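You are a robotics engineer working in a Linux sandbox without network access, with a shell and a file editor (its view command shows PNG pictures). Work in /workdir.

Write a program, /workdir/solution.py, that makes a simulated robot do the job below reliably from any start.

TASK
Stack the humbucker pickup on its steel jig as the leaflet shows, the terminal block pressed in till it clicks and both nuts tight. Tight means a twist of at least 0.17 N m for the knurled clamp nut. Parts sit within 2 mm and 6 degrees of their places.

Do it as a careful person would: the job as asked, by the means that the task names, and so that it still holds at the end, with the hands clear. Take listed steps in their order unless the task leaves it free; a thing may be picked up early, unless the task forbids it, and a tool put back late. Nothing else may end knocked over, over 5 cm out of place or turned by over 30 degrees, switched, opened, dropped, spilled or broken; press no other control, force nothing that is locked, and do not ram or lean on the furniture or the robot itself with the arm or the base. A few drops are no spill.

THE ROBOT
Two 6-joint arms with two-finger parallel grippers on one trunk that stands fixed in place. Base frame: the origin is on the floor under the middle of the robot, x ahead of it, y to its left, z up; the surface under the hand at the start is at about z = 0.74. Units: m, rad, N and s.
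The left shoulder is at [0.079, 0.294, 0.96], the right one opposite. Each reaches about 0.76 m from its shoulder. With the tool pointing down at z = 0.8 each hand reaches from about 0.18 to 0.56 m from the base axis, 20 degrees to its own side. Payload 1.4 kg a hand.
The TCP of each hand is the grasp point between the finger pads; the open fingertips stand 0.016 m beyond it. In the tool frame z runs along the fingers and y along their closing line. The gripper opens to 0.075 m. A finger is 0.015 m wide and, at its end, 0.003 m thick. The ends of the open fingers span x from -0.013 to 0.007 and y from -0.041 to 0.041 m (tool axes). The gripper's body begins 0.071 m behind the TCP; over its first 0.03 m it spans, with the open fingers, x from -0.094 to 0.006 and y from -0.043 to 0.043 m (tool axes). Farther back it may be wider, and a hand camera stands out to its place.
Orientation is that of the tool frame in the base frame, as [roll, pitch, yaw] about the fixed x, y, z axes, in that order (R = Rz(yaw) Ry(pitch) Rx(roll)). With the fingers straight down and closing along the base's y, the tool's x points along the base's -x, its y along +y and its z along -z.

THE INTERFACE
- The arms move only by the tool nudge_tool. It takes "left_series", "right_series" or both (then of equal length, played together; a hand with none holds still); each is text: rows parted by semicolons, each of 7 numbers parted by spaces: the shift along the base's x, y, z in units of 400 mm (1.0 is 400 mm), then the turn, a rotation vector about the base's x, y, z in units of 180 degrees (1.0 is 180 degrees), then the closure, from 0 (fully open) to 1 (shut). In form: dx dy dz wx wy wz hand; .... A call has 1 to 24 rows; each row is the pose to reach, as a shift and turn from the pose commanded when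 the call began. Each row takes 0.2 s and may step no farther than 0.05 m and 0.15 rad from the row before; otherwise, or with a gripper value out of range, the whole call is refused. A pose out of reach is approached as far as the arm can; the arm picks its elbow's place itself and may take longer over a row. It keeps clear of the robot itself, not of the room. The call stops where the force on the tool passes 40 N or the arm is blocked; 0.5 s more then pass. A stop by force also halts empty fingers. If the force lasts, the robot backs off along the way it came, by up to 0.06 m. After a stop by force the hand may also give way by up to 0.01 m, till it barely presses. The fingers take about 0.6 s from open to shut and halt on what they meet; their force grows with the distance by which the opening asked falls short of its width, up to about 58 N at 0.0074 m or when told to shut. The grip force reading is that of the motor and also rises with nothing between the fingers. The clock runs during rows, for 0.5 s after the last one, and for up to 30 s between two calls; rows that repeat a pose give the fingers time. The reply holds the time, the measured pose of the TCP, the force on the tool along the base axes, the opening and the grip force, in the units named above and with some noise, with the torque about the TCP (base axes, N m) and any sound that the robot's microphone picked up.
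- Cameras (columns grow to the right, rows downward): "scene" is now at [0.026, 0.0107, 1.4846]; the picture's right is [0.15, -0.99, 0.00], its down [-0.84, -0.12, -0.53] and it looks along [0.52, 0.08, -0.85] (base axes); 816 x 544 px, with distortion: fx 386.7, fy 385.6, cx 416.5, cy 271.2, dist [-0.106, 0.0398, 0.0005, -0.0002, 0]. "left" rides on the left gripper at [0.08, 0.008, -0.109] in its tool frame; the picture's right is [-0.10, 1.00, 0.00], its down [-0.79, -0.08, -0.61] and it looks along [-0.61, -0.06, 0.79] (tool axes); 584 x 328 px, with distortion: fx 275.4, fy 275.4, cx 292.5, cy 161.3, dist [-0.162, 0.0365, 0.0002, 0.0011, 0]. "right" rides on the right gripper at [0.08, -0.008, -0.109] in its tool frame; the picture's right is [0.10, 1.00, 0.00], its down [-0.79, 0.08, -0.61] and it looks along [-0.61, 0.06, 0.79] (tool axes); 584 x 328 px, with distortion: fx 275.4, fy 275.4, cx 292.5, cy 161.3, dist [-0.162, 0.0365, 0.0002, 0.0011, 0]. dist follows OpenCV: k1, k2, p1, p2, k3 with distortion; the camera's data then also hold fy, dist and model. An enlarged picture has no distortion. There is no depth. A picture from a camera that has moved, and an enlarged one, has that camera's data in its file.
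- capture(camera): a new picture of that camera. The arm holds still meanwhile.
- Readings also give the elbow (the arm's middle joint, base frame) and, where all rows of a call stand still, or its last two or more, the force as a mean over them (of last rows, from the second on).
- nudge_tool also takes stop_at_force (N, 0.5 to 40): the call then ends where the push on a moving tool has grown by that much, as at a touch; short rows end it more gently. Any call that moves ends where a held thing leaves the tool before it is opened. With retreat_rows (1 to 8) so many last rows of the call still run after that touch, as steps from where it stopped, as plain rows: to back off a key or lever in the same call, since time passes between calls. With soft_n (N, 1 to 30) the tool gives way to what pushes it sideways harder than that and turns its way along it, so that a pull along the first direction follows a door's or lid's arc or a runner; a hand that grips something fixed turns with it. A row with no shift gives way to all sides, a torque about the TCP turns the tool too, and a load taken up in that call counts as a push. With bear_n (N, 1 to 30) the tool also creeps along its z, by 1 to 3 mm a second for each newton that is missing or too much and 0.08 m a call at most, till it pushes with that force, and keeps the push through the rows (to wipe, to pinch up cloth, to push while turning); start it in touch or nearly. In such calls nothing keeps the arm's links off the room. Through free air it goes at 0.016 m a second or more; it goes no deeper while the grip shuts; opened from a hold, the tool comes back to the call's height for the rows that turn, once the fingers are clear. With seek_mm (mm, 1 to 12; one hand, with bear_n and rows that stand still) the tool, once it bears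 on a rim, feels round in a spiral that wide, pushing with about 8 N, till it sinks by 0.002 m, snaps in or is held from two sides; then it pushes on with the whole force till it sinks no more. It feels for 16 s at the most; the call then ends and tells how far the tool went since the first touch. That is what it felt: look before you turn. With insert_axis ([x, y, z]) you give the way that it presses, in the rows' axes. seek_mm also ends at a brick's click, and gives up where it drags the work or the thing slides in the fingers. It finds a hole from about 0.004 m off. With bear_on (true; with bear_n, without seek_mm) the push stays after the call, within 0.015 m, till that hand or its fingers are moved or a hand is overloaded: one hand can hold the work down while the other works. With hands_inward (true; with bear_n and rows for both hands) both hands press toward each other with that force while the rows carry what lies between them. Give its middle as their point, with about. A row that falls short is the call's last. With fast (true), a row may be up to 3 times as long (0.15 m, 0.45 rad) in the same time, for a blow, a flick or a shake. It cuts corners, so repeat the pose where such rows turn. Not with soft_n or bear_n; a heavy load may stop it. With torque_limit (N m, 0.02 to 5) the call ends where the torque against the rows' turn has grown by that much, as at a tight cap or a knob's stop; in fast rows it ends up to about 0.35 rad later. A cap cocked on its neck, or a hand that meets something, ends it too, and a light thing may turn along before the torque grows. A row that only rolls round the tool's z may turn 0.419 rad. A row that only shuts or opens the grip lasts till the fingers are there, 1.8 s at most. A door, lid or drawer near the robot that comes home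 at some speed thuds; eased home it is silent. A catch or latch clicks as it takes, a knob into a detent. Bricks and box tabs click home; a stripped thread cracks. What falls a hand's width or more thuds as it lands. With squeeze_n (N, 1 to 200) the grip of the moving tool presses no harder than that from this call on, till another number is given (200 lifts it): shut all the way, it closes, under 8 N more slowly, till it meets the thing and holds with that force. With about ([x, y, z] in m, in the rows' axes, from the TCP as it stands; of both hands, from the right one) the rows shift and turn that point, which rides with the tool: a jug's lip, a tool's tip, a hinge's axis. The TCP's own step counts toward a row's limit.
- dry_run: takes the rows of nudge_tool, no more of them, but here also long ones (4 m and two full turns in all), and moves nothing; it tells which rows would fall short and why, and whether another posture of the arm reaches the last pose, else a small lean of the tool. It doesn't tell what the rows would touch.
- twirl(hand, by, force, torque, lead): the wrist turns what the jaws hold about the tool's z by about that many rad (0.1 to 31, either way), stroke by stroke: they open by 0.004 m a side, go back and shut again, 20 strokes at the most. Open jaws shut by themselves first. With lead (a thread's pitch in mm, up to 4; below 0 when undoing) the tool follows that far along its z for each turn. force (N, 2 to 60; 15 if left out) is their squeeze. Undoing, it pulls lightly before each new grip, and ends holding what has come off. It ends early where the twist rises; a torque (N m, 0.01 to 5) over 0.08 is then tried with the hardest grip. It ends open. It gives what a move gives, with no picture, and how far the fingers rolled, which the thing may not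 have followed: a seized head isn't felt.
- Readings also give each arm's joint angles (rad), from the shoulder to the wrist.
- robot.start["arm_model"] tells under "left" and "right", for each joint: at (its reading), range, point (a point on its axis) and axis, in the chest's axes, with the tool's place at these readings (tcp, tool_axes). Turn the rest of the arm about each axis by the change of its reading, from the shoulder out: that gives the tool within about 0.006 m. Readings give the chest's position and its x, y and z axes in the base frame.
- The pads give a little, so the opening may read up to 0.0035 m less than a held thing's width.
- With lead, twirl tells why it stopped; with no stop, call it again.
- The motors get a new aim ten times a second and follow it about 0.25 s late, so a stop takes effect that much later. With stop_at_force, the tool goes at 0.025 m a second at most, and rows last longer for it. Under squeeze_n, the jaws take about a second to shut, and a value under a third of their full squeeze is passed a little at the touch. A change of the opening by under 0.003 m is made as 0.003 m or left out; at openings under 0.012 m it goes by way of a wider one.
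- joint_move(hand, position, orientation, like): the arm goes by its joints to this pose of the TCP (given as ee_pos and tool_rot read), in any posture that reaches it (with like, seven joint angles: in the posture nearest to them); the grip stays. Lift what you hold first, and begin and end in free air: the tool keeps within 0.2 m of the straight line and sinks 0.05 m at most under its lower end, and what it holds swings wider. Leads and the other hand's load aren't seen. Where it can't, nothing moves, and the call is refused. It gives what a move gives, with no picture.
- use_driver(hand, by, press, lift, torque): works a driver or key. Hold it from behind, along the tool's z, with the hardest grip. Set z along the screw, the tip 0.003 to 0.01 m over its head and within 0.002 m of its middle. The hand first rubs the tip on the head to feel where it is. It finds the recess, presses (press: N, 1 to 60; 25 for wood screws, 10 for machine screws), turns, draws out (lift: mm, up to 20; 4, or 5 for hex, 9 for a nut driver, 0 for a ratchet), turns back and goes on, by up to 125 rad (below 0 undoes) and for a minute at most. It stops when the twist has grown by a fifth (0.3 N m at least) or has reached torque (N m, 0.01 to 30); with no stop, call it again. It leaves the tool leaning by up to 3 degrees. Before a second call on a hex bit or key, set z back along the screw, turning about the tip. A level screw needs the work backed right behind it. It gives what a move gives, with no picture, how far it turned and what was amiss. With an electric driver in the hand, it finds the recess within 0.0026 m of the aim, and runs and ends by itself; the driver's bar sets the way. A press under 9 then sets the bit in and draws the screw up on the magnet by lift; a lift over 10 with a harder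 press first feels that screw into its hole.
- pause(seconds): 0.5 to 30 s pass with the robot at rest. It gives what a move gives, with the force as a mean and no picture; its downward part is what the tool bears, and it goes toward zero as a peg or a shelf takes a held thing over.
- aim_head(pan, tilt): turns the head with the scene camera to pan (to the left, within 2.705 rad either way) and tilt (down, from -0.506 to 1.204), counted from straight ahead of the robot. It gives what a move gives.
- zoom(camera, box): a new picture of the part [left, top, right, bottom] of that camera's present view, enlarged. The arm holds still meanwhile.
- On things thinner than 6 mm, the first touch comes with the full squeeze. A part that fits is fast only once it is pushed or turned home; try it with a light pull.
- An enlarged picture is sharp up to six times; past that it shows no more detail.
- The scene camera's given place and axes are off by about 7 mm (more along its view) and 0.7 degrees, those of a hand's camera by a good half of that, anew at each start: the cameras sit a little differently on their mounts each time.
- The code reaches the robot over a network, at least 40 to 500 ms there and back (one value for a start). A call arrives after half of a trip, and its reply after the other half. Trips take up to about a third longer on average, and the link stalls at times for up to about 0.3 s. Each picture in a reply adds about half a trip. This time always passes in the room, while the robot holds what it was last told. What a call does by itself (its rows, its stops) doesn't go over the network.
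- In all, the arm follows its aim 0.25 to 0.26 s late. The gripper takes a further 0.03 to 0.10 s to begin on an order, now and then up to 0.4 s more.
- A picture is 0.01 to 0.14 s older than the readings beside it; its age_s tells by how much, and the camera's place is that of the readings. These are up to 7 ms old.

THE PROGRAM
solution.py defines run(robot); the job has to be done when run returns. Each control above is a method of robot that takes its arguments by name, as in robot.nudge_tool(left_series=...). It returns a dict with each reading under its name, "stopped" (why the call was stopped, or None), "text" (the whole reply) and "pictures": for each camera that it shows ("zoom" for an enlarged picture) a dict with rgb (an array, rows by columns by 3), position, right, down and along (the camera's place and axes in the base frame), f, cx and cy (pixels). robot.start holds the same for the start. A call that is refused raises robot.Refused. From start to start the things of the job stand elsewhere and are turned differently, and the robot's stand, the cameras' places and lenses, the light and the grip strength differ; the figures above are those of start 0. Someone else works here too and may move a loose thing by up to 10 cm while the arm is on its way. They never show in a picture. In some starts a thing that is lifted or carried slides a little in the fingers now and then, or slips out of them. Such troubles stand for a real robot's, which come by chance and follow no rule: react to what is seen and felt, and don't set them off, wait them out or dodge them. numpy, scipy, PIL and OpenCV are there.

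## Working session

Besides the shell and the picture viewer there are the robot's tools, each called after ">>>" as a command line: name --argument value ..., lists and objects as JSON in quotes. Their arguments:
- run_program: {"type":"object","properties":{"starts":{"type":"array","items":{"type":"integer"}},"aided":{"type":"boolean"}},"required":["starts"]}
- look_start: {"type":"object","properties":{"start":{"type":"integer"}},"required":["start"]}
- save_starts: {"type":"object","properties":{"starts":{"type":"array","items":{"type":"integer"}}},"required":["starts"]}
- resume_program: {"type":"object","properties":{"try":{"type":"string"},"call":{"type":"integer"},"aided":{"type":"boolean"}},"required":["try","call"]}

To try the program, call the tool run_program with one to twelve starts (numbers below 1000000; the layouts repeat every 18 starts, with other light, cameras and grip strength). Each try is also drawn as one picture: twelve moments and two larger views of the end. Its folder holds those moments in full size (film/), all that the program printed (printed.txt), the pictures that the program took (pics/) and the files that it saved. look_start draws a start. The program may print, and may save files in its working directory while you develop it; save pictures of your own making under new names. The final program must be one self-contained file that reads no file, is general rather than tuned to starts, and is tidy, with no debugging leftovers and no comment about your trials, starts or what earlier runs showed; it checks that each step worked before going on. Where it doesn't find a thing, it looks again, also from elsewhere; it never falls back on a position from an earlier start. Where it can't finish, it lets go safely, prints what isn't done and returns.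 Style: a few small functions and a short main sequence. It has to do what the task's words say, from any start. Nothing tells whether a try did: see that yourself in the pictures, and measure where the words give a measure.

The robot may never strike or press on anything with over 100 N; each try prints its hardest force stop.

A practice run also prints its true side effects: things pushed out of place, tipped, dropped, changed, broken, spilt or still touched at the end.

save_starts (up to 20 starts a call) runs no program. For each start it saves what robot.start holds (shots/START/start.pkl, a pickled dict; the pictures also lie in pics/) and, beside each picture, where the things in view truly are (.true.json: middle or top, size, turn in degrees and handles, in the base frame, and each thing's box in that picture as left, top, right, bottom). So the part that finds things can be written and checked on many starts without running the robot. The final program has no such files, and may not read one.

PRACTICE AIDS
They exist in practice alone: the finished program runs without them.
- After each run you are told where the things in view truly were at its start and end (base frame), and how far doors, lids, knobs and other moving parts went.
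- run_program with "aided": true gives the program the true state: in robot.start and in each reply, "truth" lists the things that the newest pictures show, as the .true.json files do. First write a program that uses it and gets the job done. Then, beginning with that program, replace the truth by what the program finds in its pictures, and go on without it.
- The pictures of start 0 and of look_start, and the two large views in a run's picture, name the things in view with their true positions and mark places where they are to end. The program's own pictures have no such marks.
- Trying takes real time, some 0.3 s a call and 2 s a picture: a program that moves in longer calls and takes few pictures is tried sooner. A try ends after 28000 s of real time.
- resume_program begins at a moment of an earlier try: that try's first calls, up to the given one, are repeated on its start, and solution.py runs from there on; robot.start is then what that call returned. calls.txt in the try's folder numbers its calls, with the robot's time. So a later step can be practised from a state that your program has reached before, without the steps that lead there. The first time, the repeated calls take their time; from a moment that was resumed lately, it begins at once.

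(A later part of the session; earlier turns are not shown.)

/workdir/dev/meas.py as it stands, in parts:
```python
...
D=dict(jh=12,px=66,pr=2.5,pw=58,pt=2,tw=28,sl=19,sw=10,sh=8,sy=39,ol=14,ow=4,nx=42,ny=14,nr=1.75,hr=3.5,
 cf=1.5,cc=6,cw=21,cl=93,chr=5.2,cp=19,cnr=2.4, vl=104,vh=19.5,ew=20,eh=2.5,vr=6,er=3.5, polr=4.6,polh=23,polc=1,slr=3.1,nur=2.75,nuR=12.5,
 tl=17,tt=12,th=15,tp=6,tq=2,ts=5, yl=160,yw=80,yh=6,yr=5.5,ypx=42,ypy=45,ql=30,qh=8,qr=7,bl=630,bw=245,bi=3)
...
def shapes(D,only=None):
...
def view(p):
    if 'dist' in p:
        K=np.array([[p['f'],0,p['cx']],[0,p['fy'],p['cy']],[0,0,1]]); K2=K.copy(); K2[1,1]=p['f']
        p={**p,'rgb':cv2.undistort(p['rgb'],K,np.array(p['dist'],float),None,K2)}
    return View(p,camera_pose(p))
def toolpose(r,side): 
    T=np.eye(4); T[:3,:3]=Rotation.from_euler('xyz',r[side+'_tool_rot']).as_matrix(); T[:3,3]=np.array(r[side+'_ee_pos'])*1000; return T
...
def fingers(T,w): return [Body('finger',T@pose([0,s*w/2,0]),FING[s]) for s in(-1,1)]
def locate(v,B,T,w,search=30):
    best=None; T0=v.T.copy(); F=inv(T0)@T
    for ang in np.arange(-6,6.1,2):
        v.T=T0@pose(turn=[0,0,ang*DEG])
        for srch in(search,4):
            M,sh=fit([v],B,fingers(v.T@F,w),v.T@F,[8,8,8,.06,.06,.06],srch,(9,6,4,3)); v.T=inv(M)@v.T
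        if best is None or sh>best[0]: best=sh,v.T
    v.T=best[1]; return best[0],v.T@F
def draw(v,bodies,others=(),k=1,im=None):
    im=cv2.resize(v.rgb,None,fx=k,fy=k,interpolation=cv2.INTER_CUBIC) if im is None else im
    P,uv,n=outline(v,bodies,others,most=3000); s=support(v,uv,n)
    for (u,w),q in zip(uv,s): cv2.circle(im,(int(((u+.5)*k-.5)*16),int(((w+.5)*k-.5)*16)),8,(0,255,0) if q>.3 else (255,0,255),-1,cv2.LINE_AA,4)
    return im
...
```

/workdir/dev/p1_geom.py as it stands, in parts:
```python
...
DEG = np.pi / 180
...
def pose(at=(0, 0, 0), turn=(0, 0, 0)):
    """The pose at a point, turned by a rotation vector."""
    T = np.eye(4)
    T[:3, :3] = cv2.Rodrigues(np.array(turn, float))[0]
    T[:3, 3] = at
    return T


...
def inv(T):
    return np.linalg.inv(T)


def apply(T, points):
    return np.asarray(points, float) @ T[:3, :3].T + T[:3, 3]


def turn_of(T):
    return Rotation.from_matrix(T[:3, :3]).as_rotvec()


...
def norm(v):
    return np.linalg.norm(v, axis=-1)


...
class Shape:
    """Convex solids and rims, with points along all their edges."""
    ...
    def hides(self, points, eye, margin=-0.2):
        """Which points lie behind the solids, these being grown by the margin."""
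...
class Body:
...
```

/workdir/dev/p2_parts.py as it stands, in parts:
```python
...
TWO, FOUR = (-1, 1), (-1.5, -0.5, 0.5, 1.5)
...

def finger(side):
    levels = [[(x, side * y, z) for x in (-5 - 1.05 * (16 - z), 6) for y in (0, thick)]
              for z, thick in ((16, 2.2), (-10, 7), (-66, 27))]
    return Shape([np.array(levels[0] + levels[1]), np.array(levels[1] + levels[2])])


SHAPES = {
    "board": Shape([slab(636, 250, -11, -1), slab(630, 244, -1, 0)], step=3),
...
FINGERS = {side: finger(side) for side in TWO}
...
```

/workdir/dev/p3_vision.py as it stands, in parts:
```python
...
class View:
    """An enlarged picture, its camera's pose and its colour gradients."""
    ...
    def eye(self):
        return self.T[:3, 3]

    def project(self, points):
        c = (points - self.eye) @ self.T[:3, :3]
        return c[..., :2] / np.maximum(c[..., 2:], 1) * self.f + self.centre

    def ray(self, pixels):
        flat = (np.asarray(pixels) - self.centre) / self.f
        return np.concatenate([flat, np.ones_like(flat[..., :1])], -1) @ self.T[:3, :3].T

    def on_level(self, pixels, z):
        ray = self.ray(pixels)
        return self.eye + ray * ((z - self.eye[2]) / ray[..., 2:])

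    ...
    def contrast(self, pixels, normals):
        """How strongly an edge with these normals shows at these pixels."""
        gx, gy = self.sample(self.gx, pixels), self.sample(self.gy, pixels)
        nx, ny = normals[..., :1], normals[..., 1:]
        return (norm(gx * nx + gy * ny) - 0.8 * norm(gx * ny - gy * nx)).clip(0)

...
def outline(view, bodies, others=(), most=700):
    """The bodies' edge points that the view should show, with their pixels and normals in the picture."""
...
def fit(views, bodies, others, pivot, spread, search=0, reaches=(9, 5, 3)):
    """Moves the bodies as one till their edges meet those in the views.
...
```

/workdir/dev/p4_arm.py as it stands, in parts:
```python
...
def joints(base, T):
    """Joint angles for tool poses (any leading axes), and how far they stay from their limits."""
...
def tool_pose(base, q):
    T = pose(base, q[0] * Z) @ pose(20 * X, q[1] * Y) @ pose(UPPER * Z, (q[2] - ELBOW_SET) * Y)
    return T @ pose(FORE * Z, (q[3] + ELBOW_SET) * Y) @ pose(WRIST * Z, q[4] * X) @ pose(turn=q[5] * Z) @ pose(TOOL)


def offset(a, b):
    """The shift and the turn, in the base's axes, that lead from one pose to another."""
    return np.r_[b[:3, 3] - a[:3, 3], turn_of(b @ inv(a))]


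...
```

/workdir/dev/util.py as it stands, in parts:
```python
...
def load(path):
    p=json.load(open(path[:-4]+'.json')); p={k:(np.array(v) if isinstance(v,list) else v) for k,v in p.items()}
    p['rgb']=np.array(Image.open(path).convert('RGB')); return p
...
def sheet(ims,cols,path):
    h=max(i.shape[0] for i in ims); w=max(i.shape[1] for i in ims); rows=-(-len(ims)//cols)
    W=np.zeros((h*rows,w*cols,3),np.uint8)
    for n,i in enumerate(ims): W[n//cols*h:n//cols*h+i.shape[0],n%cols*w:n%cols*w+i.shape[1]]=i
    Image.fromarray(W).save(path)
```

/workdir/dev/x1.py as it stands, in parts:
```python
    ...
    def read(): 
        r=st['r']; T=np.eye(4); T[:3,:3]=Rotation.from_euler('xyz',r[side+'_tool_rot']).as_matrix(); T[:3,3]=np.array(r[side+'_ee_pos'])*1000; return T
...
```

View /tmp/a.png

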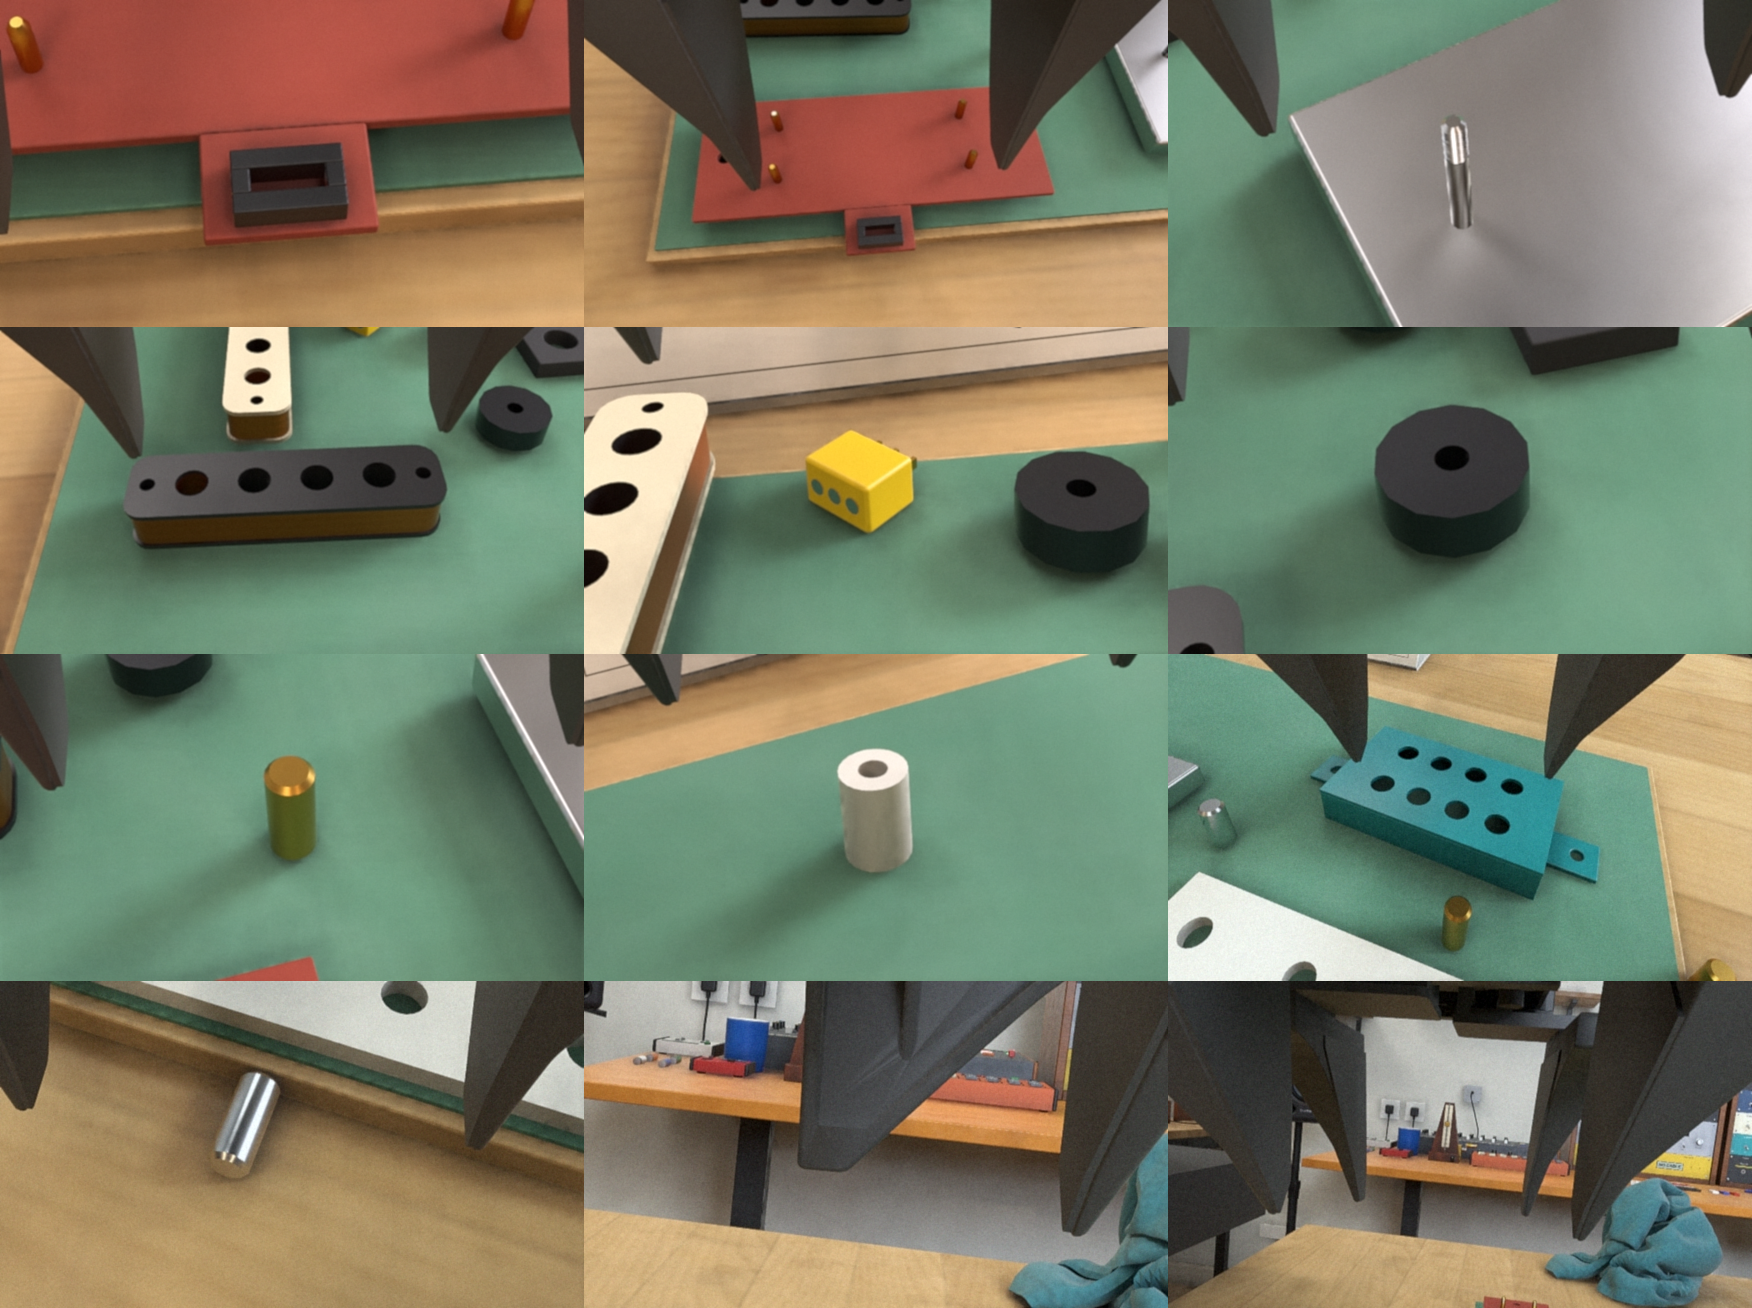

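```bash
cd /workdir/dev; rm -f /tmp/a.png; cat > meas5.py <<'E'
from meas import *
import meas
np.set_printoptions(suppress=True,precision=2,linewidth=200)
log=pickle.load(open('../runs/009_start0/log.pkl','rb'))
P=[]
for l in log:
    if l[0]=='move': last=l[2]
    else: P.append((l[1],l[3],last))
B=[Body(k,T) for k,T in pickle.load(open('w0.pkl','rb'))]
out=[]
for i,(c,p,r) in enumerate(P):
    if i<8 or 'dist' not in p: continue
    v=view(p); T=toolpose(r,c); sh,Tt=locate(v,B,T,75)
    z=view(P[i+1][1]); z.T=v.T.copy()
    M,s2=fit([z],B,fingers(Tt,75),Tt,[1,1,1,.005,.005,.005],2); z.T=inv(M)@z.T
    print(i,c,round(sh,2),round(s2,2),Tt[:3,3]-T[:3,3],turn_of(Tt@inv(T))/DEG)
    out.append((P[i+1][1],z.T,inv(M)@Tt))
pickle.dump(out,open('close.pkl','wb'))
E
python meas5.py
```

```text
8 right 0.75 0.68 [ 3.32 -9.8  -9.3 ] [-3.33 -1.29  1.61]
11 left 0.72 0.45 [-2.57 -1.04  1.3 ] [ 0.55 -2.06  0.4 ]
13 left 0.67 0.64 [-2.33 -0.89 -1.49] [ 0.1  -2.82  0.14]
15 left 0.73 0.58 [-4.04  0.97  0.06] [-0.3  -1.98  0.44]
17 left 0.84 0.79 [-2.16 -1.61  0.08] [-0.06 -2.43  0.31]
19 left 0.85 0.53 [-2.85  1.22  1.97] [-0.47 -1.75  0.41]
21 left 0.85 0.78 [-2.85  0.1   0.34] [-0.2  -2.48  0.38]
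23 left 0.77 0.73 [-2.93  0.58 -0.25] [-0.23 -2.18  0.3 ]
25 left 0.95 0.79 [-3.13  1.04  0.06] [-0.42 -2.12  0.41]
27 right 0.84 0.87 [-6.02 -4.91 -2.23] [-3.96  1.55  2.77]
29 right 0.8 0.79 [-1.82 -7.7   2.18] [-3.19  1.25  3.63]
```

```bash
cd /workdir/dev; rm -f /tmp/a.png; cat > meas6.py <<'E'
from meas import *
import meas
np.set_printoptions(suppress=True,precision=2,linewidth=200)
C=pickle.load(open('close.pkl','rb'))
B=[Body(k,T) for k,T in pickle.load(open('w0.pkl','rb'))]
V=[View(p,T) for p,T,_ in C]
def big(v,uv,k=4,s=110):
    return uv
def crop(v,bodies,c,s=90,k=5,others=()):
    im=draw(v,bodies,others,k=k); raw=cv2.resize(v.rgb,None,fx=k,fy=k,interpolation=cv2.INTER_CUBIC); u,w=(v.project(np.array(c,float))).astype(int)
    sl=np.s_[max(0,(w-s*2//3)*k):(w+s*2//3)*k,max(0,(u-s)*k):(u+s)*k]
    return im[sl][::-1,::-1]
def near(kind,v):
    c=v.on_level(np.array([292,163.]),765)
    return min([b for b in B if b.kind==kind],key=lambda b:norm(b.middle-c))
def tune(kind,views,b,names,spread,steps=.1,rounds=3):
    for it in range(rounds):
        b.shape=shapes(D,[kind])[kind]
        for v in views:
            M,sh=fit([v],[b],[],b.T,spread,2 if it==0 else 0); v.T=inv(M)@v.T
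        for n in names:
            vals=D[n]+np.arange(-6,7)*steps*(2 if it==0 else 1); s=[]
            for x in vals:
                b.shape=shapes({**D,n:x},[kind])[kind]; t=0
                for v in views:
                    P,uv,nn=outline(v,[b],most=3000); t+=np.sqrt(v.contrast(uv,nn)).sum()/len(uv)
                s.append(t)
            D[n]=round(float(vals[np.argmax(s)]),2)
    b.shape=shapes(D,[kind])[kind]
    print(kind,{n:D[n] for n in names},sh)
if __name__=='__main__':
    ims=[]
    pl=near('plate',V[1]); tune('plate',V[1:3],pl,['pw','pt','tw','sl','sw','sh','sy','ol','ow','nr'],[1,1,1,.005,.005,.01])
    ims.append(crop(V[1],[pl],apply(pl.T,[0,-39,5]),100,4))
    j=near('jig',V[3]); tune('jig',[V[3]],j,['pr'],[1,1,1,.003,.003,.01]); ims.append(crop(V[3],[j],apply(j.T,[-66,0,30]),100,4))
    n=near('nut',V[6]); tune('nut',[V[6]],n,['nuR','nur'],[1,1,.01,.001,.001,.001]); ims.append(crop(V[6],[n],n.middle,100,4))
    n=near('pole',V[7]); tune('pole',[V[7]],n,['polr','polc'],[1,1,.01,.001,.001,.001]); ims.append(crop(V[7],[n],n.middle,100,4))
    n=near('sleeve',V[8]); tune('sleeve',[V[8]],n,['slr'],[1,1,.01,.001,.001,.001]); ims.append(crop(V[8],[n],n.middle,100,4))
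    v=V[5]; c=v.on_level(np.array([584-278,327-150.]),757); print(c)
    best=[]
    for yaw in range(0,360,10):
        b=Body('block',pose(c,yaw*DEG*Z)@pose(turn=90*DEG*X)@pose([0,0,-7.5]))
        M,sh=fit([v],[b],[],pose(c),[3,3,.01,.001,.001,.2],4); best.append((sh,yaw,M@b.T))
    sh,yaw,T=max(best,key=lambda x:x[0]); print(sh,yaw); b=Body('block',T); tune('block',[v],b,['tl','tt','th'],[1,1,.01,.001,.001,.05],.2)
    ims.append(crop(v,[b],b.middle,100,4))
    sheet(ims,2,'/tmp/a.png')
E
python meas6.py
```

```text
plate {'pw': 58.0, 'pt': 2.2, 'tw': 28.0, 'sl': 17.9, 'sw': 10.8, 'sh': 6.9, 'sy': 40.5, 'ol': 11.8, 'ow': 4.2, 'nr': 1.75} 0.7591125198098256
jig {'pr': 1.3} 0.6866359447004609
nut {'nuR': 12.4, 'nur': 2.75} 0.8208955223880597
pole {'polr': 4.7, 'polc': 1.2} 0.8785046728971962
sleeve {'slr': 2.9} 0.9795918367346939
[629.11 248.64 757.  ]
0.5476190476190477 220
block {'tl': 17.0, 'tt': 10.0, 'th': 15.0} 0.6190476190476191
```

View /tmp/a.png

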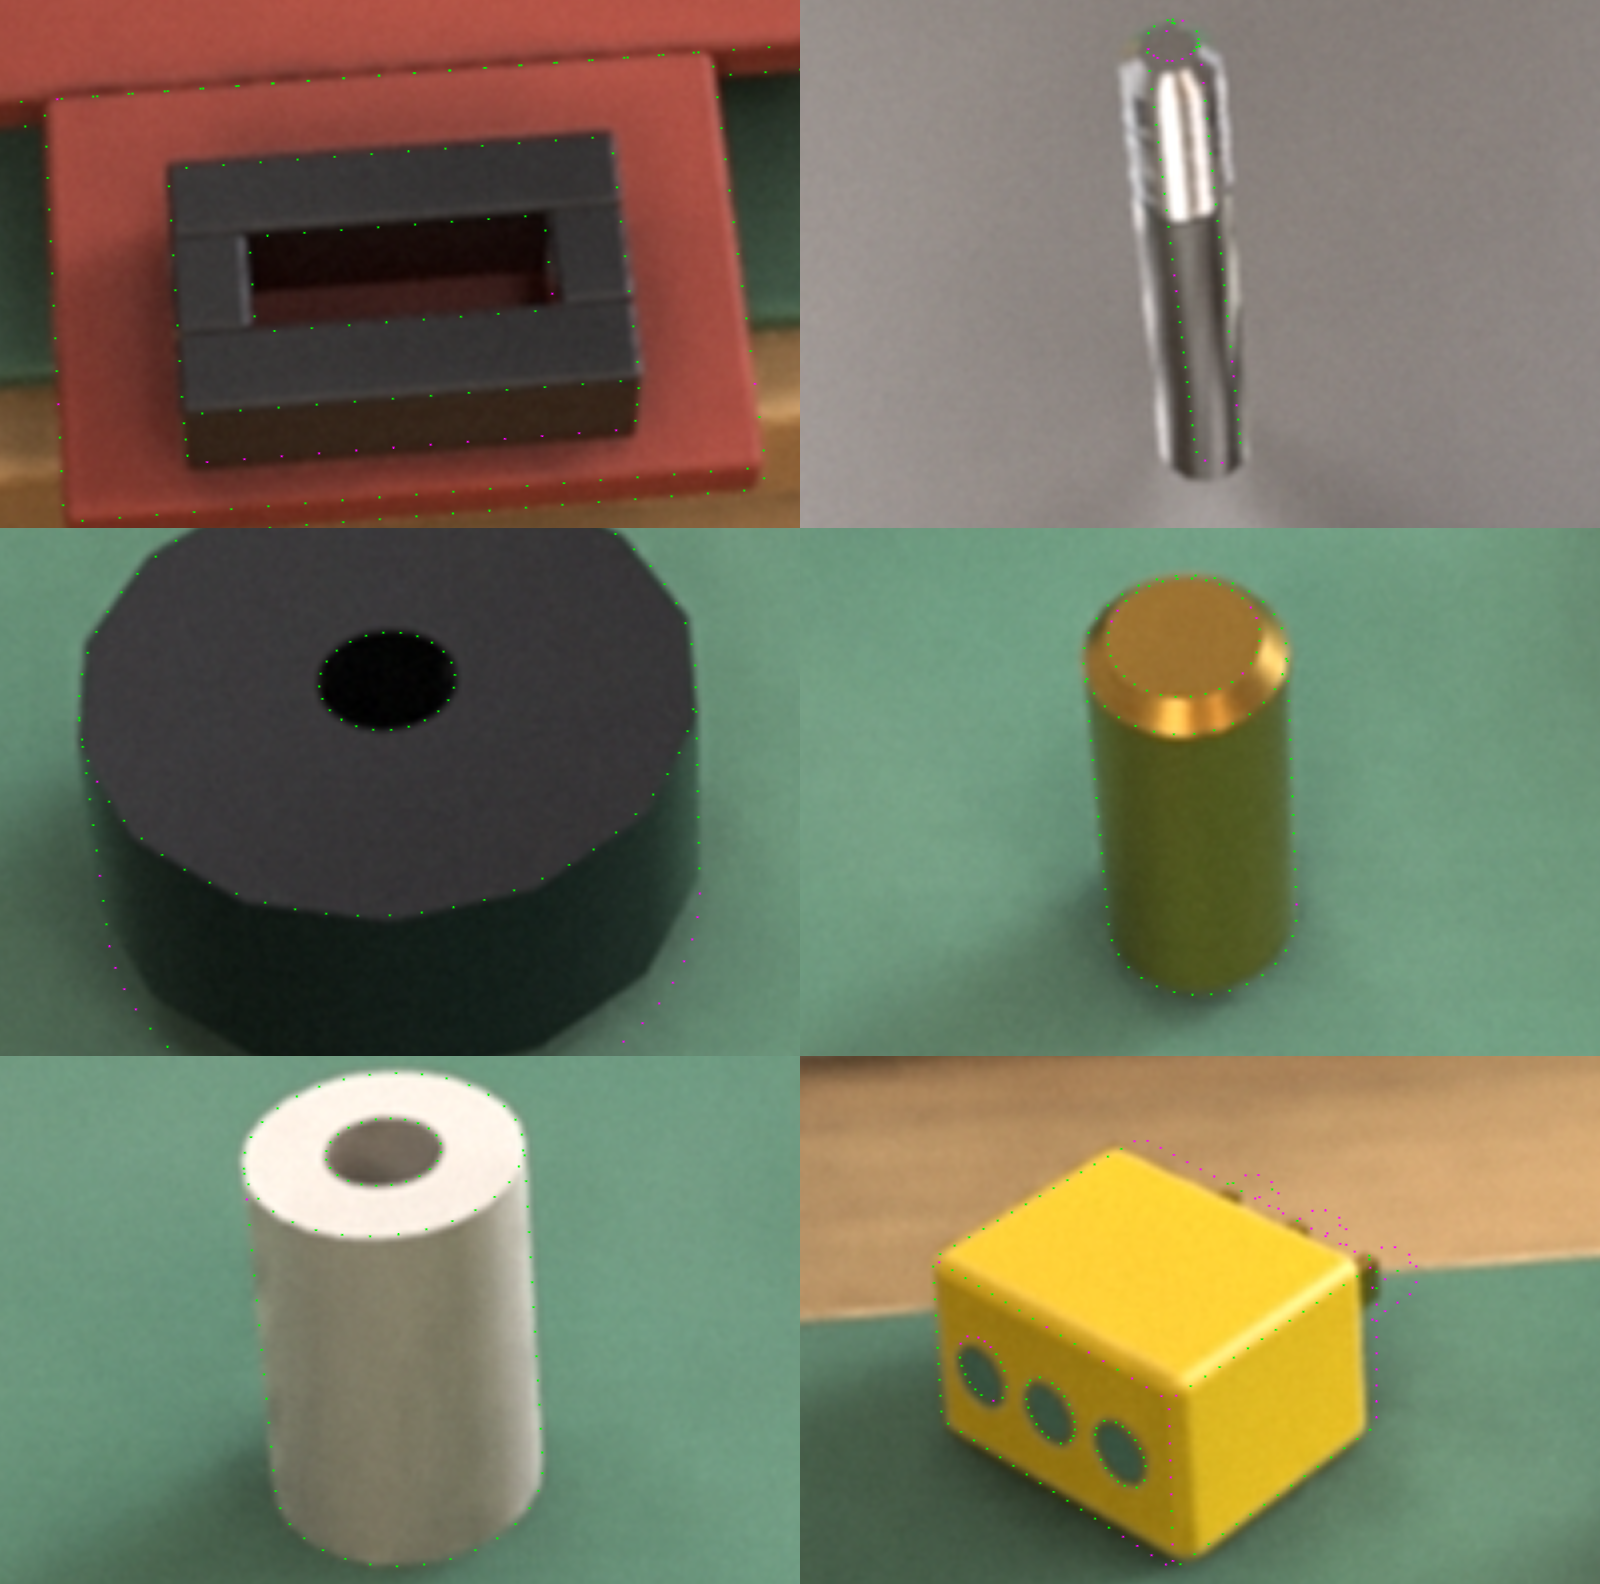

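```bash
cd /workdir; ls -l --time-style=full-iso runs/005_start*/printed.txt runs/005_start3/pics/*.png | awk '{print $7,$9}'; cat runs/005_start3/calls.txt | cut -c1-150; cd dev; python - <<'E'
exec(open('p1_geom.py').read()); exec(open('p4_arm.py').read())
import numpy as np
base=np.array([60,300,960.])
for q in ([.3,.25,1.58,1.31,0,.29],[.3,.6,1.2,.8,.5,-.9]):
    T=tool_pose(base,np.array(q)); print(T[:3,3],joints(base,T))
import pickle
s=pickle.load(open('../shots/0/start.pkl','rb')); print(s['arm_model']['left']); print(s['text'][:1500]); print(s.keys())
E
```

```text
03:52:04.539627397 runs/005_start10/printed.txt
03:51:49.337829048 runs/005_start11/printed.txt
03:52:19.271254218 runs/005_start12/printed.txt
03:52:19.093090711 runs/005_start13/printed.txt
03:52:04.539333361 runs/005_start14/printed.txt
00:00:00.000000000 runs/005_start3/pics/000_left.png
00:00:00.000000000 runs/005_start3/pics/000_right.png
00:00:00.000000000 runs/005_start3/pics/000_scene.png
00:00:00.000000000 runs/005_start3/pics/004_scene.png
00:00:00.000000000 runs/005_start3/pics/005_zoom.png
00:00:00.000000000 runs/005_start3/pics/006_zoom.png
00:00:00.000000000 runs/005_start3/pics/007_zoom.png
00:00:00.000000000 runs/005_start3/pics/008_zoom.png
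00:00:00.000000000 runs/005_start3/pics/009_zoom.png
00:00:00.000000000 runs/005_start3/pics/010_zoom.png
03:52:04.207128764 runs/005_start3/printed.txt
03:51:49.936768647 runs/005_start4/printed.txt
03:52:04.548878098 runs/005_start5/printed.txt
03:51:50.722862259 runs/005_start6/printed.txt
03:51:49.829386320 runs/005_start7/printed.txt
03:52:19.520118406 runs/005_start8/printed.txt
03:52:19.077285910 runs/005_start9/printed.txt
1 3.5 s nudge_tool
2 5.0 s aim_head
3 5.4 s capture
4 6.0 s zoom
5 6.7 s zoom
6 7.3 s zoom
7 7.9 s zoom
8 8.6 s zoom
9 9.2 s zoom
[338.35874079 399.42623118 970.78048121] (array([3.00000000e-01, 2.50000000e-01, 1.58000000e+00, 1.31000000e+00,
       4.33680869e-19, 2.90000000e-01]), np.float64(0.22499999999999964))
[572.45249323 343.19379942 992.34713286] (array([ 0.3,  0.6,  1.2,  0.8,  0.5, -0.9]), np.float64(0.7349999999999994))
{'at': [0.29339, 0.2536, 0.0, 1.58127, 1.31057, 1.56643, 0.29304], 'range': [[-2.58309, 3.01942], [-1.53589, 2.05949], [0.0, 0.0], [0.03491, 3.05433], [-1.53589, 1.53589], [0.03491, 3.10669], [-2.05949, 2.05949]], 'point': [[0.06, 0.3, -0.0409], [0.0791, 0.2942, 0.0], [0.0791, 0.2942, 0.0], [0.1425, 0.275, 0.2556], [0.3839, 0.2021, 0.2495], [0.4215, 0.1908, 0.1754], [0.3835, 0.2021, 0.1402]], 'axis': [[0.0, 0.0, -1.0], [0.2891, 0.9573, 0.0], [0.0, 0.0, 0.0], [0.2891, 0.9573, 0.0], [0.2891, 0.9573, 0.0], [0.9573, -0.2891, -0.0038], [0.0049, 0.003, 1.0]], 'slides': [False, False, False, False, False, False, False], 'tcp': [0.3389, 0.2017, 0.0094], 'tool_axes': [[-1.0, 0.0002, 0.0049], [0.0002, 1.0, -0.003], [-0.0049, -0.003, -1.0]]}
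t: 0.0
left_ee_pos: [0.3388, 0.2017, 0.9693]
left_tool_rot: [-3.138, -0.005, -3.142]
left_contact_force: [0.2, 0.3, 0.0]
left_moment: [-0.01, 0.0, 0.0]
left_gripper_width: 0.0751
left_grasp_force: 0.1
left_joint angles: [0.293, 0.253, 0.0, 1.581, 1.311, 1.567, 0.293]
left_elbow: [0.143, 0.2751, 1.216]
right_ee_pos: [0.3074, -0.1294, 1.0077]
right_tool_rot: [3.137, -0.002, -3.14]
right_contact_force: [0.3, -0.1, 0.4]
right_moment: [-0.01, 0.02, -0.04]
right_gripper_width: 0.0751
right_grasp_force: 0.0
right_joint angles: [0.527, 0.258, 0.0, 1.424, 1.461, 1.566, 0.525]
right_elbow: [0.135, -0.2561, 1.2151]
chest position: [0.0001, 0.0, 0.96]
chest axes: [[1.0, -0.0002, 0.0], [0.0002, 1.0, 0.0], [0.0, 0.0, 1.0]]
head pan, tilt: [0.147, 1.018]
dict_keys(['stopped', 'text', 't', 'left_ee_pos', 'left_tool_rot', 'left_contact_force', 'left_moment', 'left_gripper_width', 'left_grasp_force', 'left_joint angles', 'left_elbow', 'right_ee_pos', 'right_tool_rot', 'right_contact_force', 'right_moment', 'right_gripper_width', 'right_grasp_force', 'right_joint angles', 'right_elbow', 'chest position', 'chest axes', 'head pan, tilt', 'pictures', 'arm_model'])
```

```bash
cd /workdir/dev; rm -f /tmp/b.png; cat > meas7.py <<'E'
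from meas import *
np.set_printoptions(suppress=True,precision=2,linewidth=200)
exec(open('p2_parts.py').read())
tips=pickle.load(open('../runs/010_start0/tips.pkl','rb'))
ims=[]
for o,p,mount in tips:
    v=View(p,mount); M,sh=fit([v],fingers(np.eye(4),o),[],np.eye(4),[3,3,3,1e-4,1e-4,1e-4],4); print(round(o,1),M[:3,3],sh)
    ims.append(draw(v,fingers(M,o),k=1)[::-1,::-1])
sheet(ims,3,'/tmp/b.png')
E
python meas7.py
```

```text
75.1 [-1.91  0.43 -1.65] 0.4359861591695502
50.0 [-1.83  0.47 -1.37] 0.5341880341880342
30.0 [-1.7   0.5  -1.23] 0.574468085106383
20.0 [-1.41  0.54 -1.28] 0.5058139534883721
11.9 [-0.57  0.6  -2.56] 0.5902777777777778
0.0 [-4.48  0.27 -0.95] 0.5398230088495575
```

View /tmp/b.png

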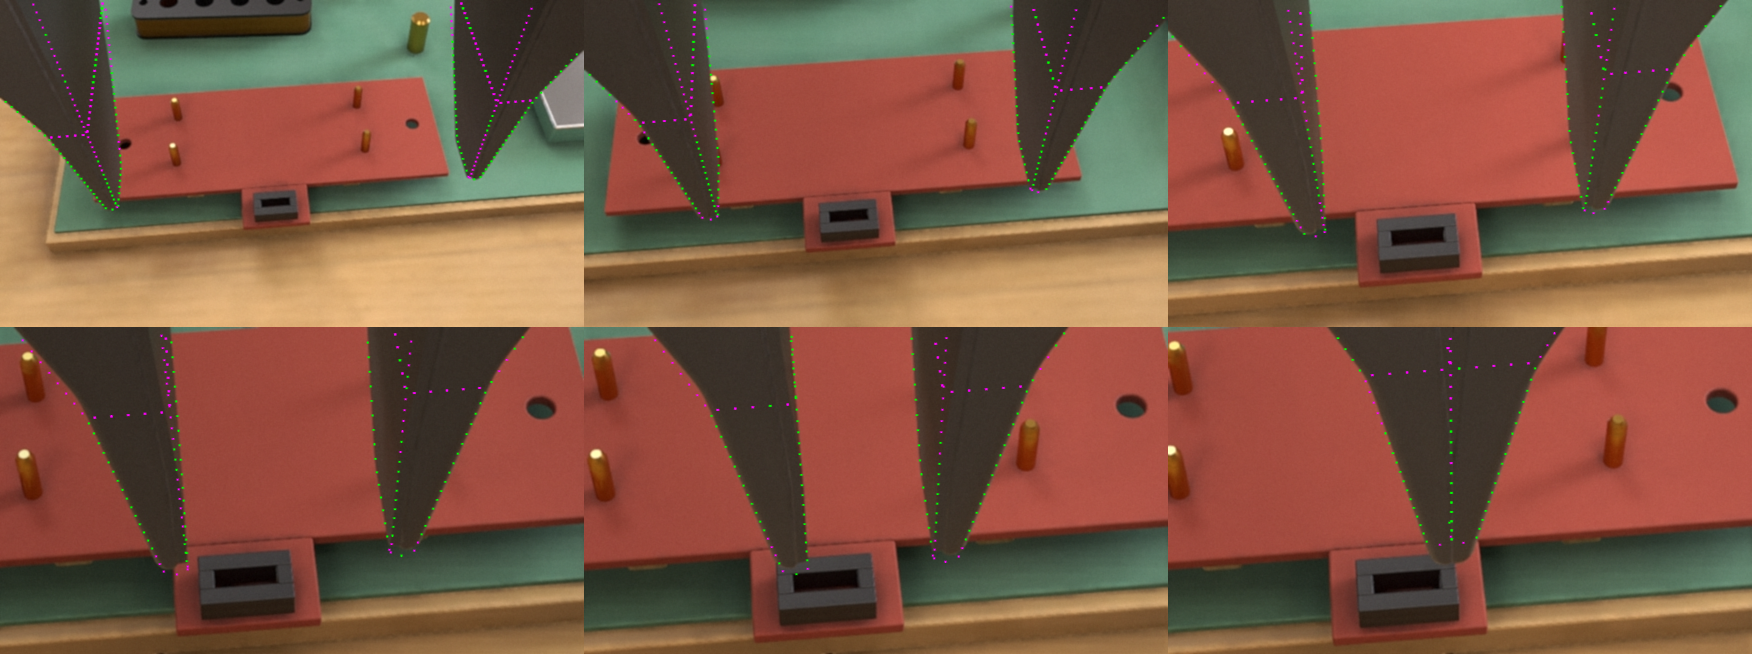

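```bash
cd /workdir/dev; rm -f /tmp/b.png; cat > meas8.py <<'E'
from meas import *
from scipy.optimize import minimize
np.set_printoptions(suppress=True,precision=2,linewidth=200)
exec(open('p2_parts.py').read())
tips=pickle.load(open('../runs/010_start0/tips.pkl','rb'))
V=[(o,View(p,m)) for o,p,m in tips]
F=dict(xa=-4.,ta=2.4,tb=3.2,xb=-7.,x1=5.5,zk=-10.,tk=7.,tz=27.,sl=1.05,xo=6.,gap=0.,tm=12.)
def mk(F):
    g=type('g',(),F); xs=lambda z:g.xb-g.sl*(14-z)
    L=[(16,g.xa,g.x1,g.ta),(14,g.xb,7,g.tb),(g.zk,xs(g.zk),7,g.tk),(-66,xs(-66),7,g.tz)]
    for s in TWO:
        lv=[[(x,s*(y+g.gap),z) for x in(x0,x1) for y in(0,t)] for z,x0,x1,t in L]
        FINGERS[s]=Shape([np.array(lv[0]+lv[1]+lv[2]),np.array(lv[2]+lv[3])],step=1)
def sil(v,B):
    P,uv,n=outline(v,B,most=2000); 
    a=np.ones(len(P),bool); 
    def inside(px):
        far=v.eye+v.ray(px)*400; h=np.zeros(len(px),bool)
        for b in B: h|=b.shape.hides(apply(inv(b.T),far),apply(inv(b.T),v.eye),0)
        return h
    k=inside(uv+2*n)^inside(uv-2*n); return P[k],uv[k],n[k]
def score(x):
    M=pose(x[:3],x[3:]*.005); t=0
    for o,v in V:
        P,uv,n=sil(v,fingers(M,o)); w=np.where(apply(inv(M),P)[:,2]>8,3,1); t+=(np.sqrt(v.contrast(uv,n))*w).sum()/w.sum()
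    return t/len(V)-.001*(x[3:]**2).sum()
x=np.array([-2.8,.45,-1.4,0,0,0]); mk(F)
for it in range(4):
    x=minimize(lambda x:-score(x),x,method='Nelder-Mead',options=dict(maxfev=120,initial_simplex=x+np.vstack([np.zeros(6),np.eye(6)*.4]))).x
    for n in F:
        if n in('xo','tm'): continue
        vals=F[n]+np.arange(-3,4)*{'zk':1,'tz':1,'sl':.03,'gap':.06,'xa':.4,'xb':.4}.get(n,.15); s=[]
        for val in vals: mk({**F,n:val}); s.append(score(x))
        F[n]=round(float(vals[np.argmax(s)]),2); mk(F)
    print(F,x,score(x))
M=pose(x[:3],x[3:]*.005)
sheet([draw(v,fingers(M,o),k=1)[::-1,::-1] for o,v in V],3,'/tmp/b.png')
E
time python meas8.py
```

```text
{'xa': -4.0, 'ta': 1.95, 'tb': 3.05, 'xb': -6.2, 'x1': 5.65, 'zk': -10.0, 'tk': 7.15, 'tz': 27.0, 'sl': 0.96, 'xo': 6.0, 'gap': 0.0, 'tm': 12.0} [-2.94  0.5  -1.51 -0.25  0.09  0.35] 0.3095512080155526
{'xa': -4.0, 'ta': 1.5, 'tb': 3.05, 'xb': -5.4, 'x1': 5.65, 'zk': -10.0, 'tk': 7.15, 'tz': 28.0, 'sl': 0.9, 'xo': 6.0, 'gap': 0.0, 'tm': 12.0} [-3.15  0.49 -1.24 -0.49 -0.01  0.64] 0.3169159523940761
{'xa': -4.0, 'ta': 1.05, 'tb': 3.05, 'xb': -5.4, 'x1': 5.65, 'zk': -10.0, 'tk': 7.15, 'tz': 28.0, 'sl': 0.9, 'xo': 6.0, 'gap': 0.0, 'tm': 12.0} [-3.22  0.49 -1.19 -0.61  0.21  0.48] 0.31913872120160797
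{'xa': -4.0, 'ta': 0.6, 'tb': 3.05, 'xb': -5.4, 'x1': 5.65, 'zk': -10.0, 'tk': 7.15, 'tz': 28.0, 'sl': 0.9, 'xo': 6.0, 'gap': 0.0, 'tm': 12.0} [-3.22  0.5  -1.2  -0.63  0.16  0.41] 0.31927980179592524
real	0m18.628s
user	0m18.245s
sys	0m0.131s
```

View /tmp/b.png

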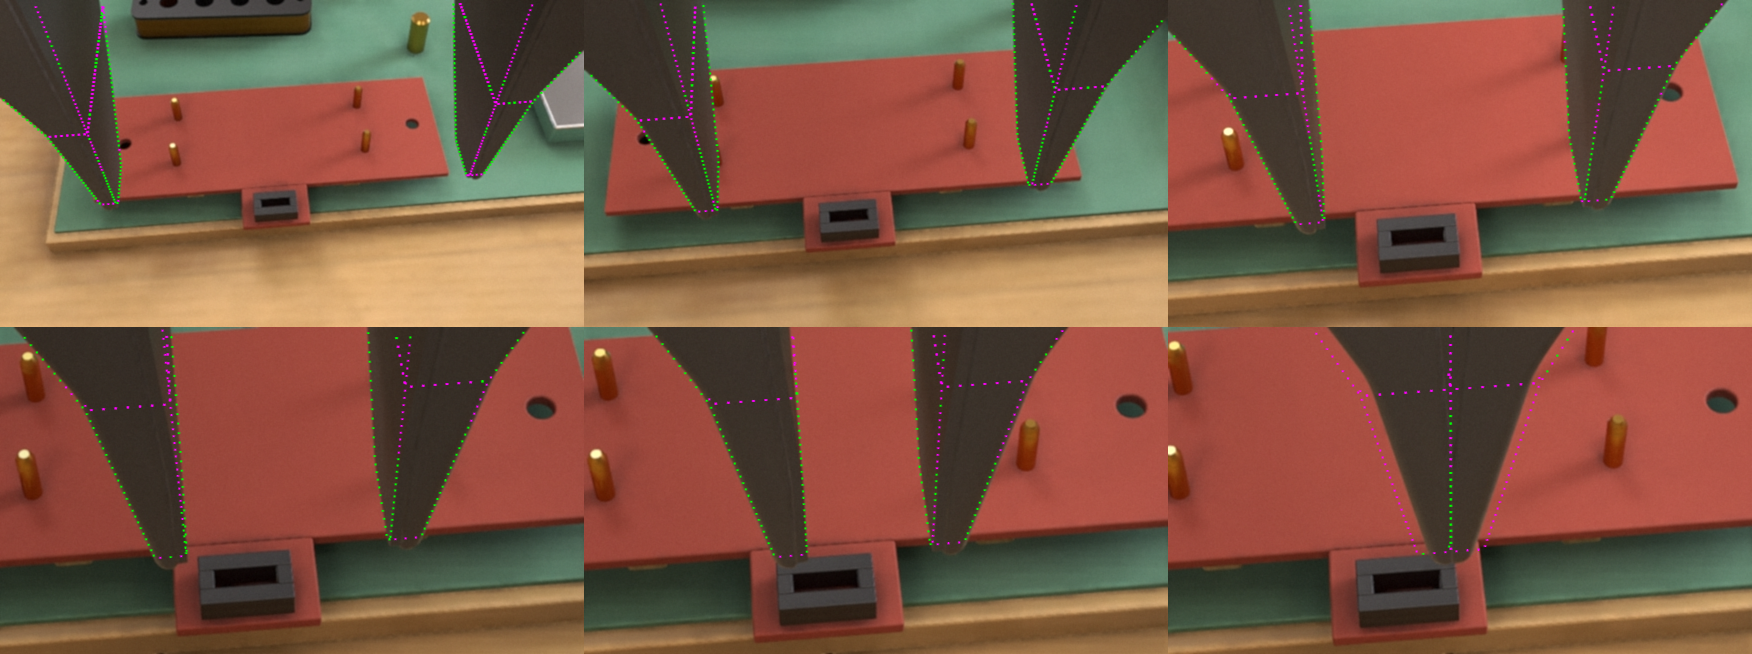

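```bash
cd /workdir/dev; python - <<'E'
import re
s=open('p2_parts.py').read()
old=s[s.index('def finger(side):'):s.index('SHAPES = {')]
new='''def finger(side):
    levels = [[(x, side * y, z) for x in (far, near) for y in (0, thick)]
              for z, far, near, thick in ((16, -4, 6.5, 2.2), (15, -4.5, 7, 2.9), (-10, -27, 7, 7.15), (-66, -77, 7, 28))]
    return Shape([np.vstack(levels[:3]), np.vstack(levels[2:])], step=1)


'''
open('p2_parts.py','w').write(s.replace(old,new))
E
cat > meas9.py <<'E'
from meas import *
np.set_printoptions(suppress=True,precision=2,linewidth=200)
exec(open('p2_parts.py').read())
R={'left':[],'right':[]}
for s in range(18):
    st=pickle.load(open(f'../shots/{s}/start.pkl','rb'))
    for side in R:
        v=view(st['pictures'][side]); v.T=inv(toolpose(st,side))@v.T; o=st[side+'_gripper_width']*1000
        M=np.eye(4)
        for srch,re in((8,(5,3)),(0,(3,2))):
            m,sh=fit([v],fingers(M,o),[],M,[3,3,3,.007,.007,.007],srch,re); M=m@M
        R[side].append(np.r_[M[:3,3],turn_of(M)/DEG,sh])
for side in R:
    a=np.array(R[side]); print(side,'mean',a.mean(0),'sd',a.std(0)); print(a[:6])
tips=pickle.load(open('../runs/010_start0/tips.pkl','rb'))
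for o,p,m in tips:
    v=View(p,m); M,sh=fit([v],fingers(np.eye(4),o),[],np.eye(4),[3,3,3,.007,.007,.007],6,(9,5,3,3)); print(round(o),M[:3,3],turn_of(M)/DEG,round(sh,2))
E
python meas9.py
```

```text
left mean [-1.51  0.   -0.17  0.01 -0.7   0.23  0.41] sd [2.08 2.07 0.95 0.55 0.48 0.36 0.06]
[[-3.43  0.31 -1.02 -0.05 -0.88  0.2   0.44]
 [-3.73 -2.3   0.21 -0.16 -1.09  0.49  0.42]
 [-0.98  2.45 -1.19 -0.45 -0.8   0.14  0.47]
 [-2.69 -1.45 -1.07  0.6  -0.82  0.31  0.46]
 [ 1.76  1.42  0.97  0.34 -0.34  0.34  0.41]
 [-4.11 -0.92 -0.66 -0.01 -1.59  0.44  0.49]]
right mean [-0.89 -0.69 -0.16 -0.05 -0.45 -0.21  0.43] sd [2.   2.97 1.11 0.49 0.76 0.34 0.04]
[[-3.96  1.78 -1.57 -0.12 -1.47 -0.34  0.5 ]
 [-0.49 -0.45  1.49 -0.2  -1.08 -0.18  0.4 ]
 [-2.57  3.01 -1.73 -1.   -0.72  0.22  0.38]
 [ 0.48  3.55 -1.36 -0.03 -0.94 -0.65  0.44]
 [ 1.27 -0.04  0.85  0.27 -0.72 -0.56  0.43]
 [ 0.96 -2.14 -0.36  0.24  0.71 -0.57  0.47]]
75 [-3.41  0.44 -1.06] [-0.28 -0.18 -0.01] 0.48
50 [-3.29  0.42 -1.15] [-0.33 -0.1  -0.03] 0.58
30 [-3.2   0.43 -1.12] [-0.32  0.11 -0.21] 0.57
20 [-3.49  0.3  -0.37] [-0.86 -0.19 -0.59] 0.62
12 [-2.17  0.56 -2.77] [-0.16 -0.04 -0.09] 0.66
0 [-9.22 -0.1   3.54] [-0.27 -0.98 -0.14] 0.54
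```

```bash
cd /workdir/dev; python - <<'E'
s=open('p2_parts.py').read()
s=s.replace("((16, -4, 6.5, 2.2), (15, -4.5, 7, 2.9), (-10, -27, 7, 7.15), (-66, -77, 7, 28))","((16, -5, 5.5, 2.2), (15, -5.5, 6, 2.9), (-10, -28, 6, 7.15), (-66, -78, 6, 28))")
open('p2_parts.py','w').write(s)
E
python - <<'E'
import pickle,numpy as np
exec(open('p1_geom.py').read()); exec(open('p4_arm.py').read())
np.set_printoptions(suppress=True,precision=1,linewidth=200)
base=np.array([60,300,960.]); D=pickle.load(open('d007.pkl','rb'))
A=[];e=[]
for q,T,Tt,sh in D:
    q=joints(base,T)[0]; o=offset(T,Tt)
    J=np.stack([offset(T,tool_pose(base,q+d))*1e3 for d in np.eye(6)*1e-3],1)
    print(round(sh,2),q/DEG,o[:3],o[3:]/DEG)
    if sh>.6: A.append(np.c_[J,np.eye(6)[:,:3]]); e.append(o)
A=np.array(A);e=np.array(e); W=np.array([1,1,1,200,200,200.])
for cols,name in((range(9),'joint+shift'),(range(6),'joint')):
    a=(A[:,:,list(cols)]*W[:,None]).reshape(-1,len(cols)); x=np.linalg.lstsq(a,(e*W).ravel(),rcond=None)[0]; r=e-A[:,:,list(cols)]@x
    print(name,x[:6]/DEG,x[6:],'res',r[:,:3].std(0),(r[:,3:].std(0)/DEG).round(2).tolist())
print('const',e[:,:3].std(0),(e[:,3:].std(0)/DEG).round(2).tolist())
E
```

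```text
0.86 [ -5.   20.8 106.2  53.4   0.1  -4.8] [-4.2 -1.1 -0.5] [ 0.2 -2.5  0.5]
0.76 [-4.2 36.1 91.6 52.1  0.  -4.3] [-3.7 -1.2 -0.6] [-0.  -2.6  0.3]
0.82 [-3.9 37.4 89.2 43.7 -0.6 -3.9] [-2.6 -1.5 -0.7] [-0.1 -2.4  0.2]
0.84 [-4.  41.3 82.9 36.1 -1.3 -3.5] [-3.2 -0.9  0.2] [-0.2 -2.5  0.3]
0.85 [-5.5 43.7 78.8 27.5 -0.  -0.4] [-2.9  0.7  1.3] [-0.4 -2.   0.5]
0.79 [-14.1  36.3  86.1  48.    1.2 -34.2] [-2.2  0.  -1.1] [ 0.3 -2.6  0.6]
0.75 [-22.1  35.7  87.1  47.3  -0.3  38.1] [-4.4  1.7  1.7] [-0.4 -1.5  0.4]
0.78 [-33.2  46.   69.3  55.   -0.7  -3.4] [-4.5  0.5 -1.2] [-0.4 -2.1  0.3]
0.85 [-28.6  36.6  87.6  31.    0.6 -28.9] [-5.1 -2.4 -0.7] [-0.2 -2.1  0.4]
0.83 [-34.4  36.7  87.2  31.   -1.9  26.1] [-5.2  4.   2. ] [-0.3 -1.2  0.7]
0.74 [-36.7  63.6  41.   87.4  -0.4  -1.4] [-3.2 -0.8 -3.2] [-0.2 -2.3  0.4]
0.83 [-17.8  25.  104.3  50.2   0.2 -78.1] [-2.2 -2.2  0.7] [ 0.6 -2.4  0.3]
0.82 [-24.6  33.   92.1  54.7   0.1  -4.4] [-3.7  0.3 -0.8] [-0.2 -2.1  0.5]
0.72 [-31.8  26.6 102.1  51.4   0.1  68.2] [-3.9  3.2  1.9] [ 0.2 -1.7  0.7]
0.83 [-24.5  32.9  92.3  55.    0.   -4.6] [-4.  -0.7 -1. ] [-0.2 -2.2  0.3]
0.86 [ -5.2  20.6 105.7  53.9  -0.1  -5.1] [-4.   0.4 -0.1] [ 0.1 -2.4  0.7]
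joint+shift [-0.5 -0.4  3.1 -4.7 -0.7 -0.9] [-5.3  3.2 10.2] res [0.9 2.2 1.3] [0.4, 0.35, 0.19]
joint [-0.4 -2.3  3.8 -3.3 -0.6 -0.8] [] res [1.5 1.7 2.3] [0.39, 0.36, 0.19]
const [0.9 1.7 1.3] [0.27, 0.39, 0.16]
```

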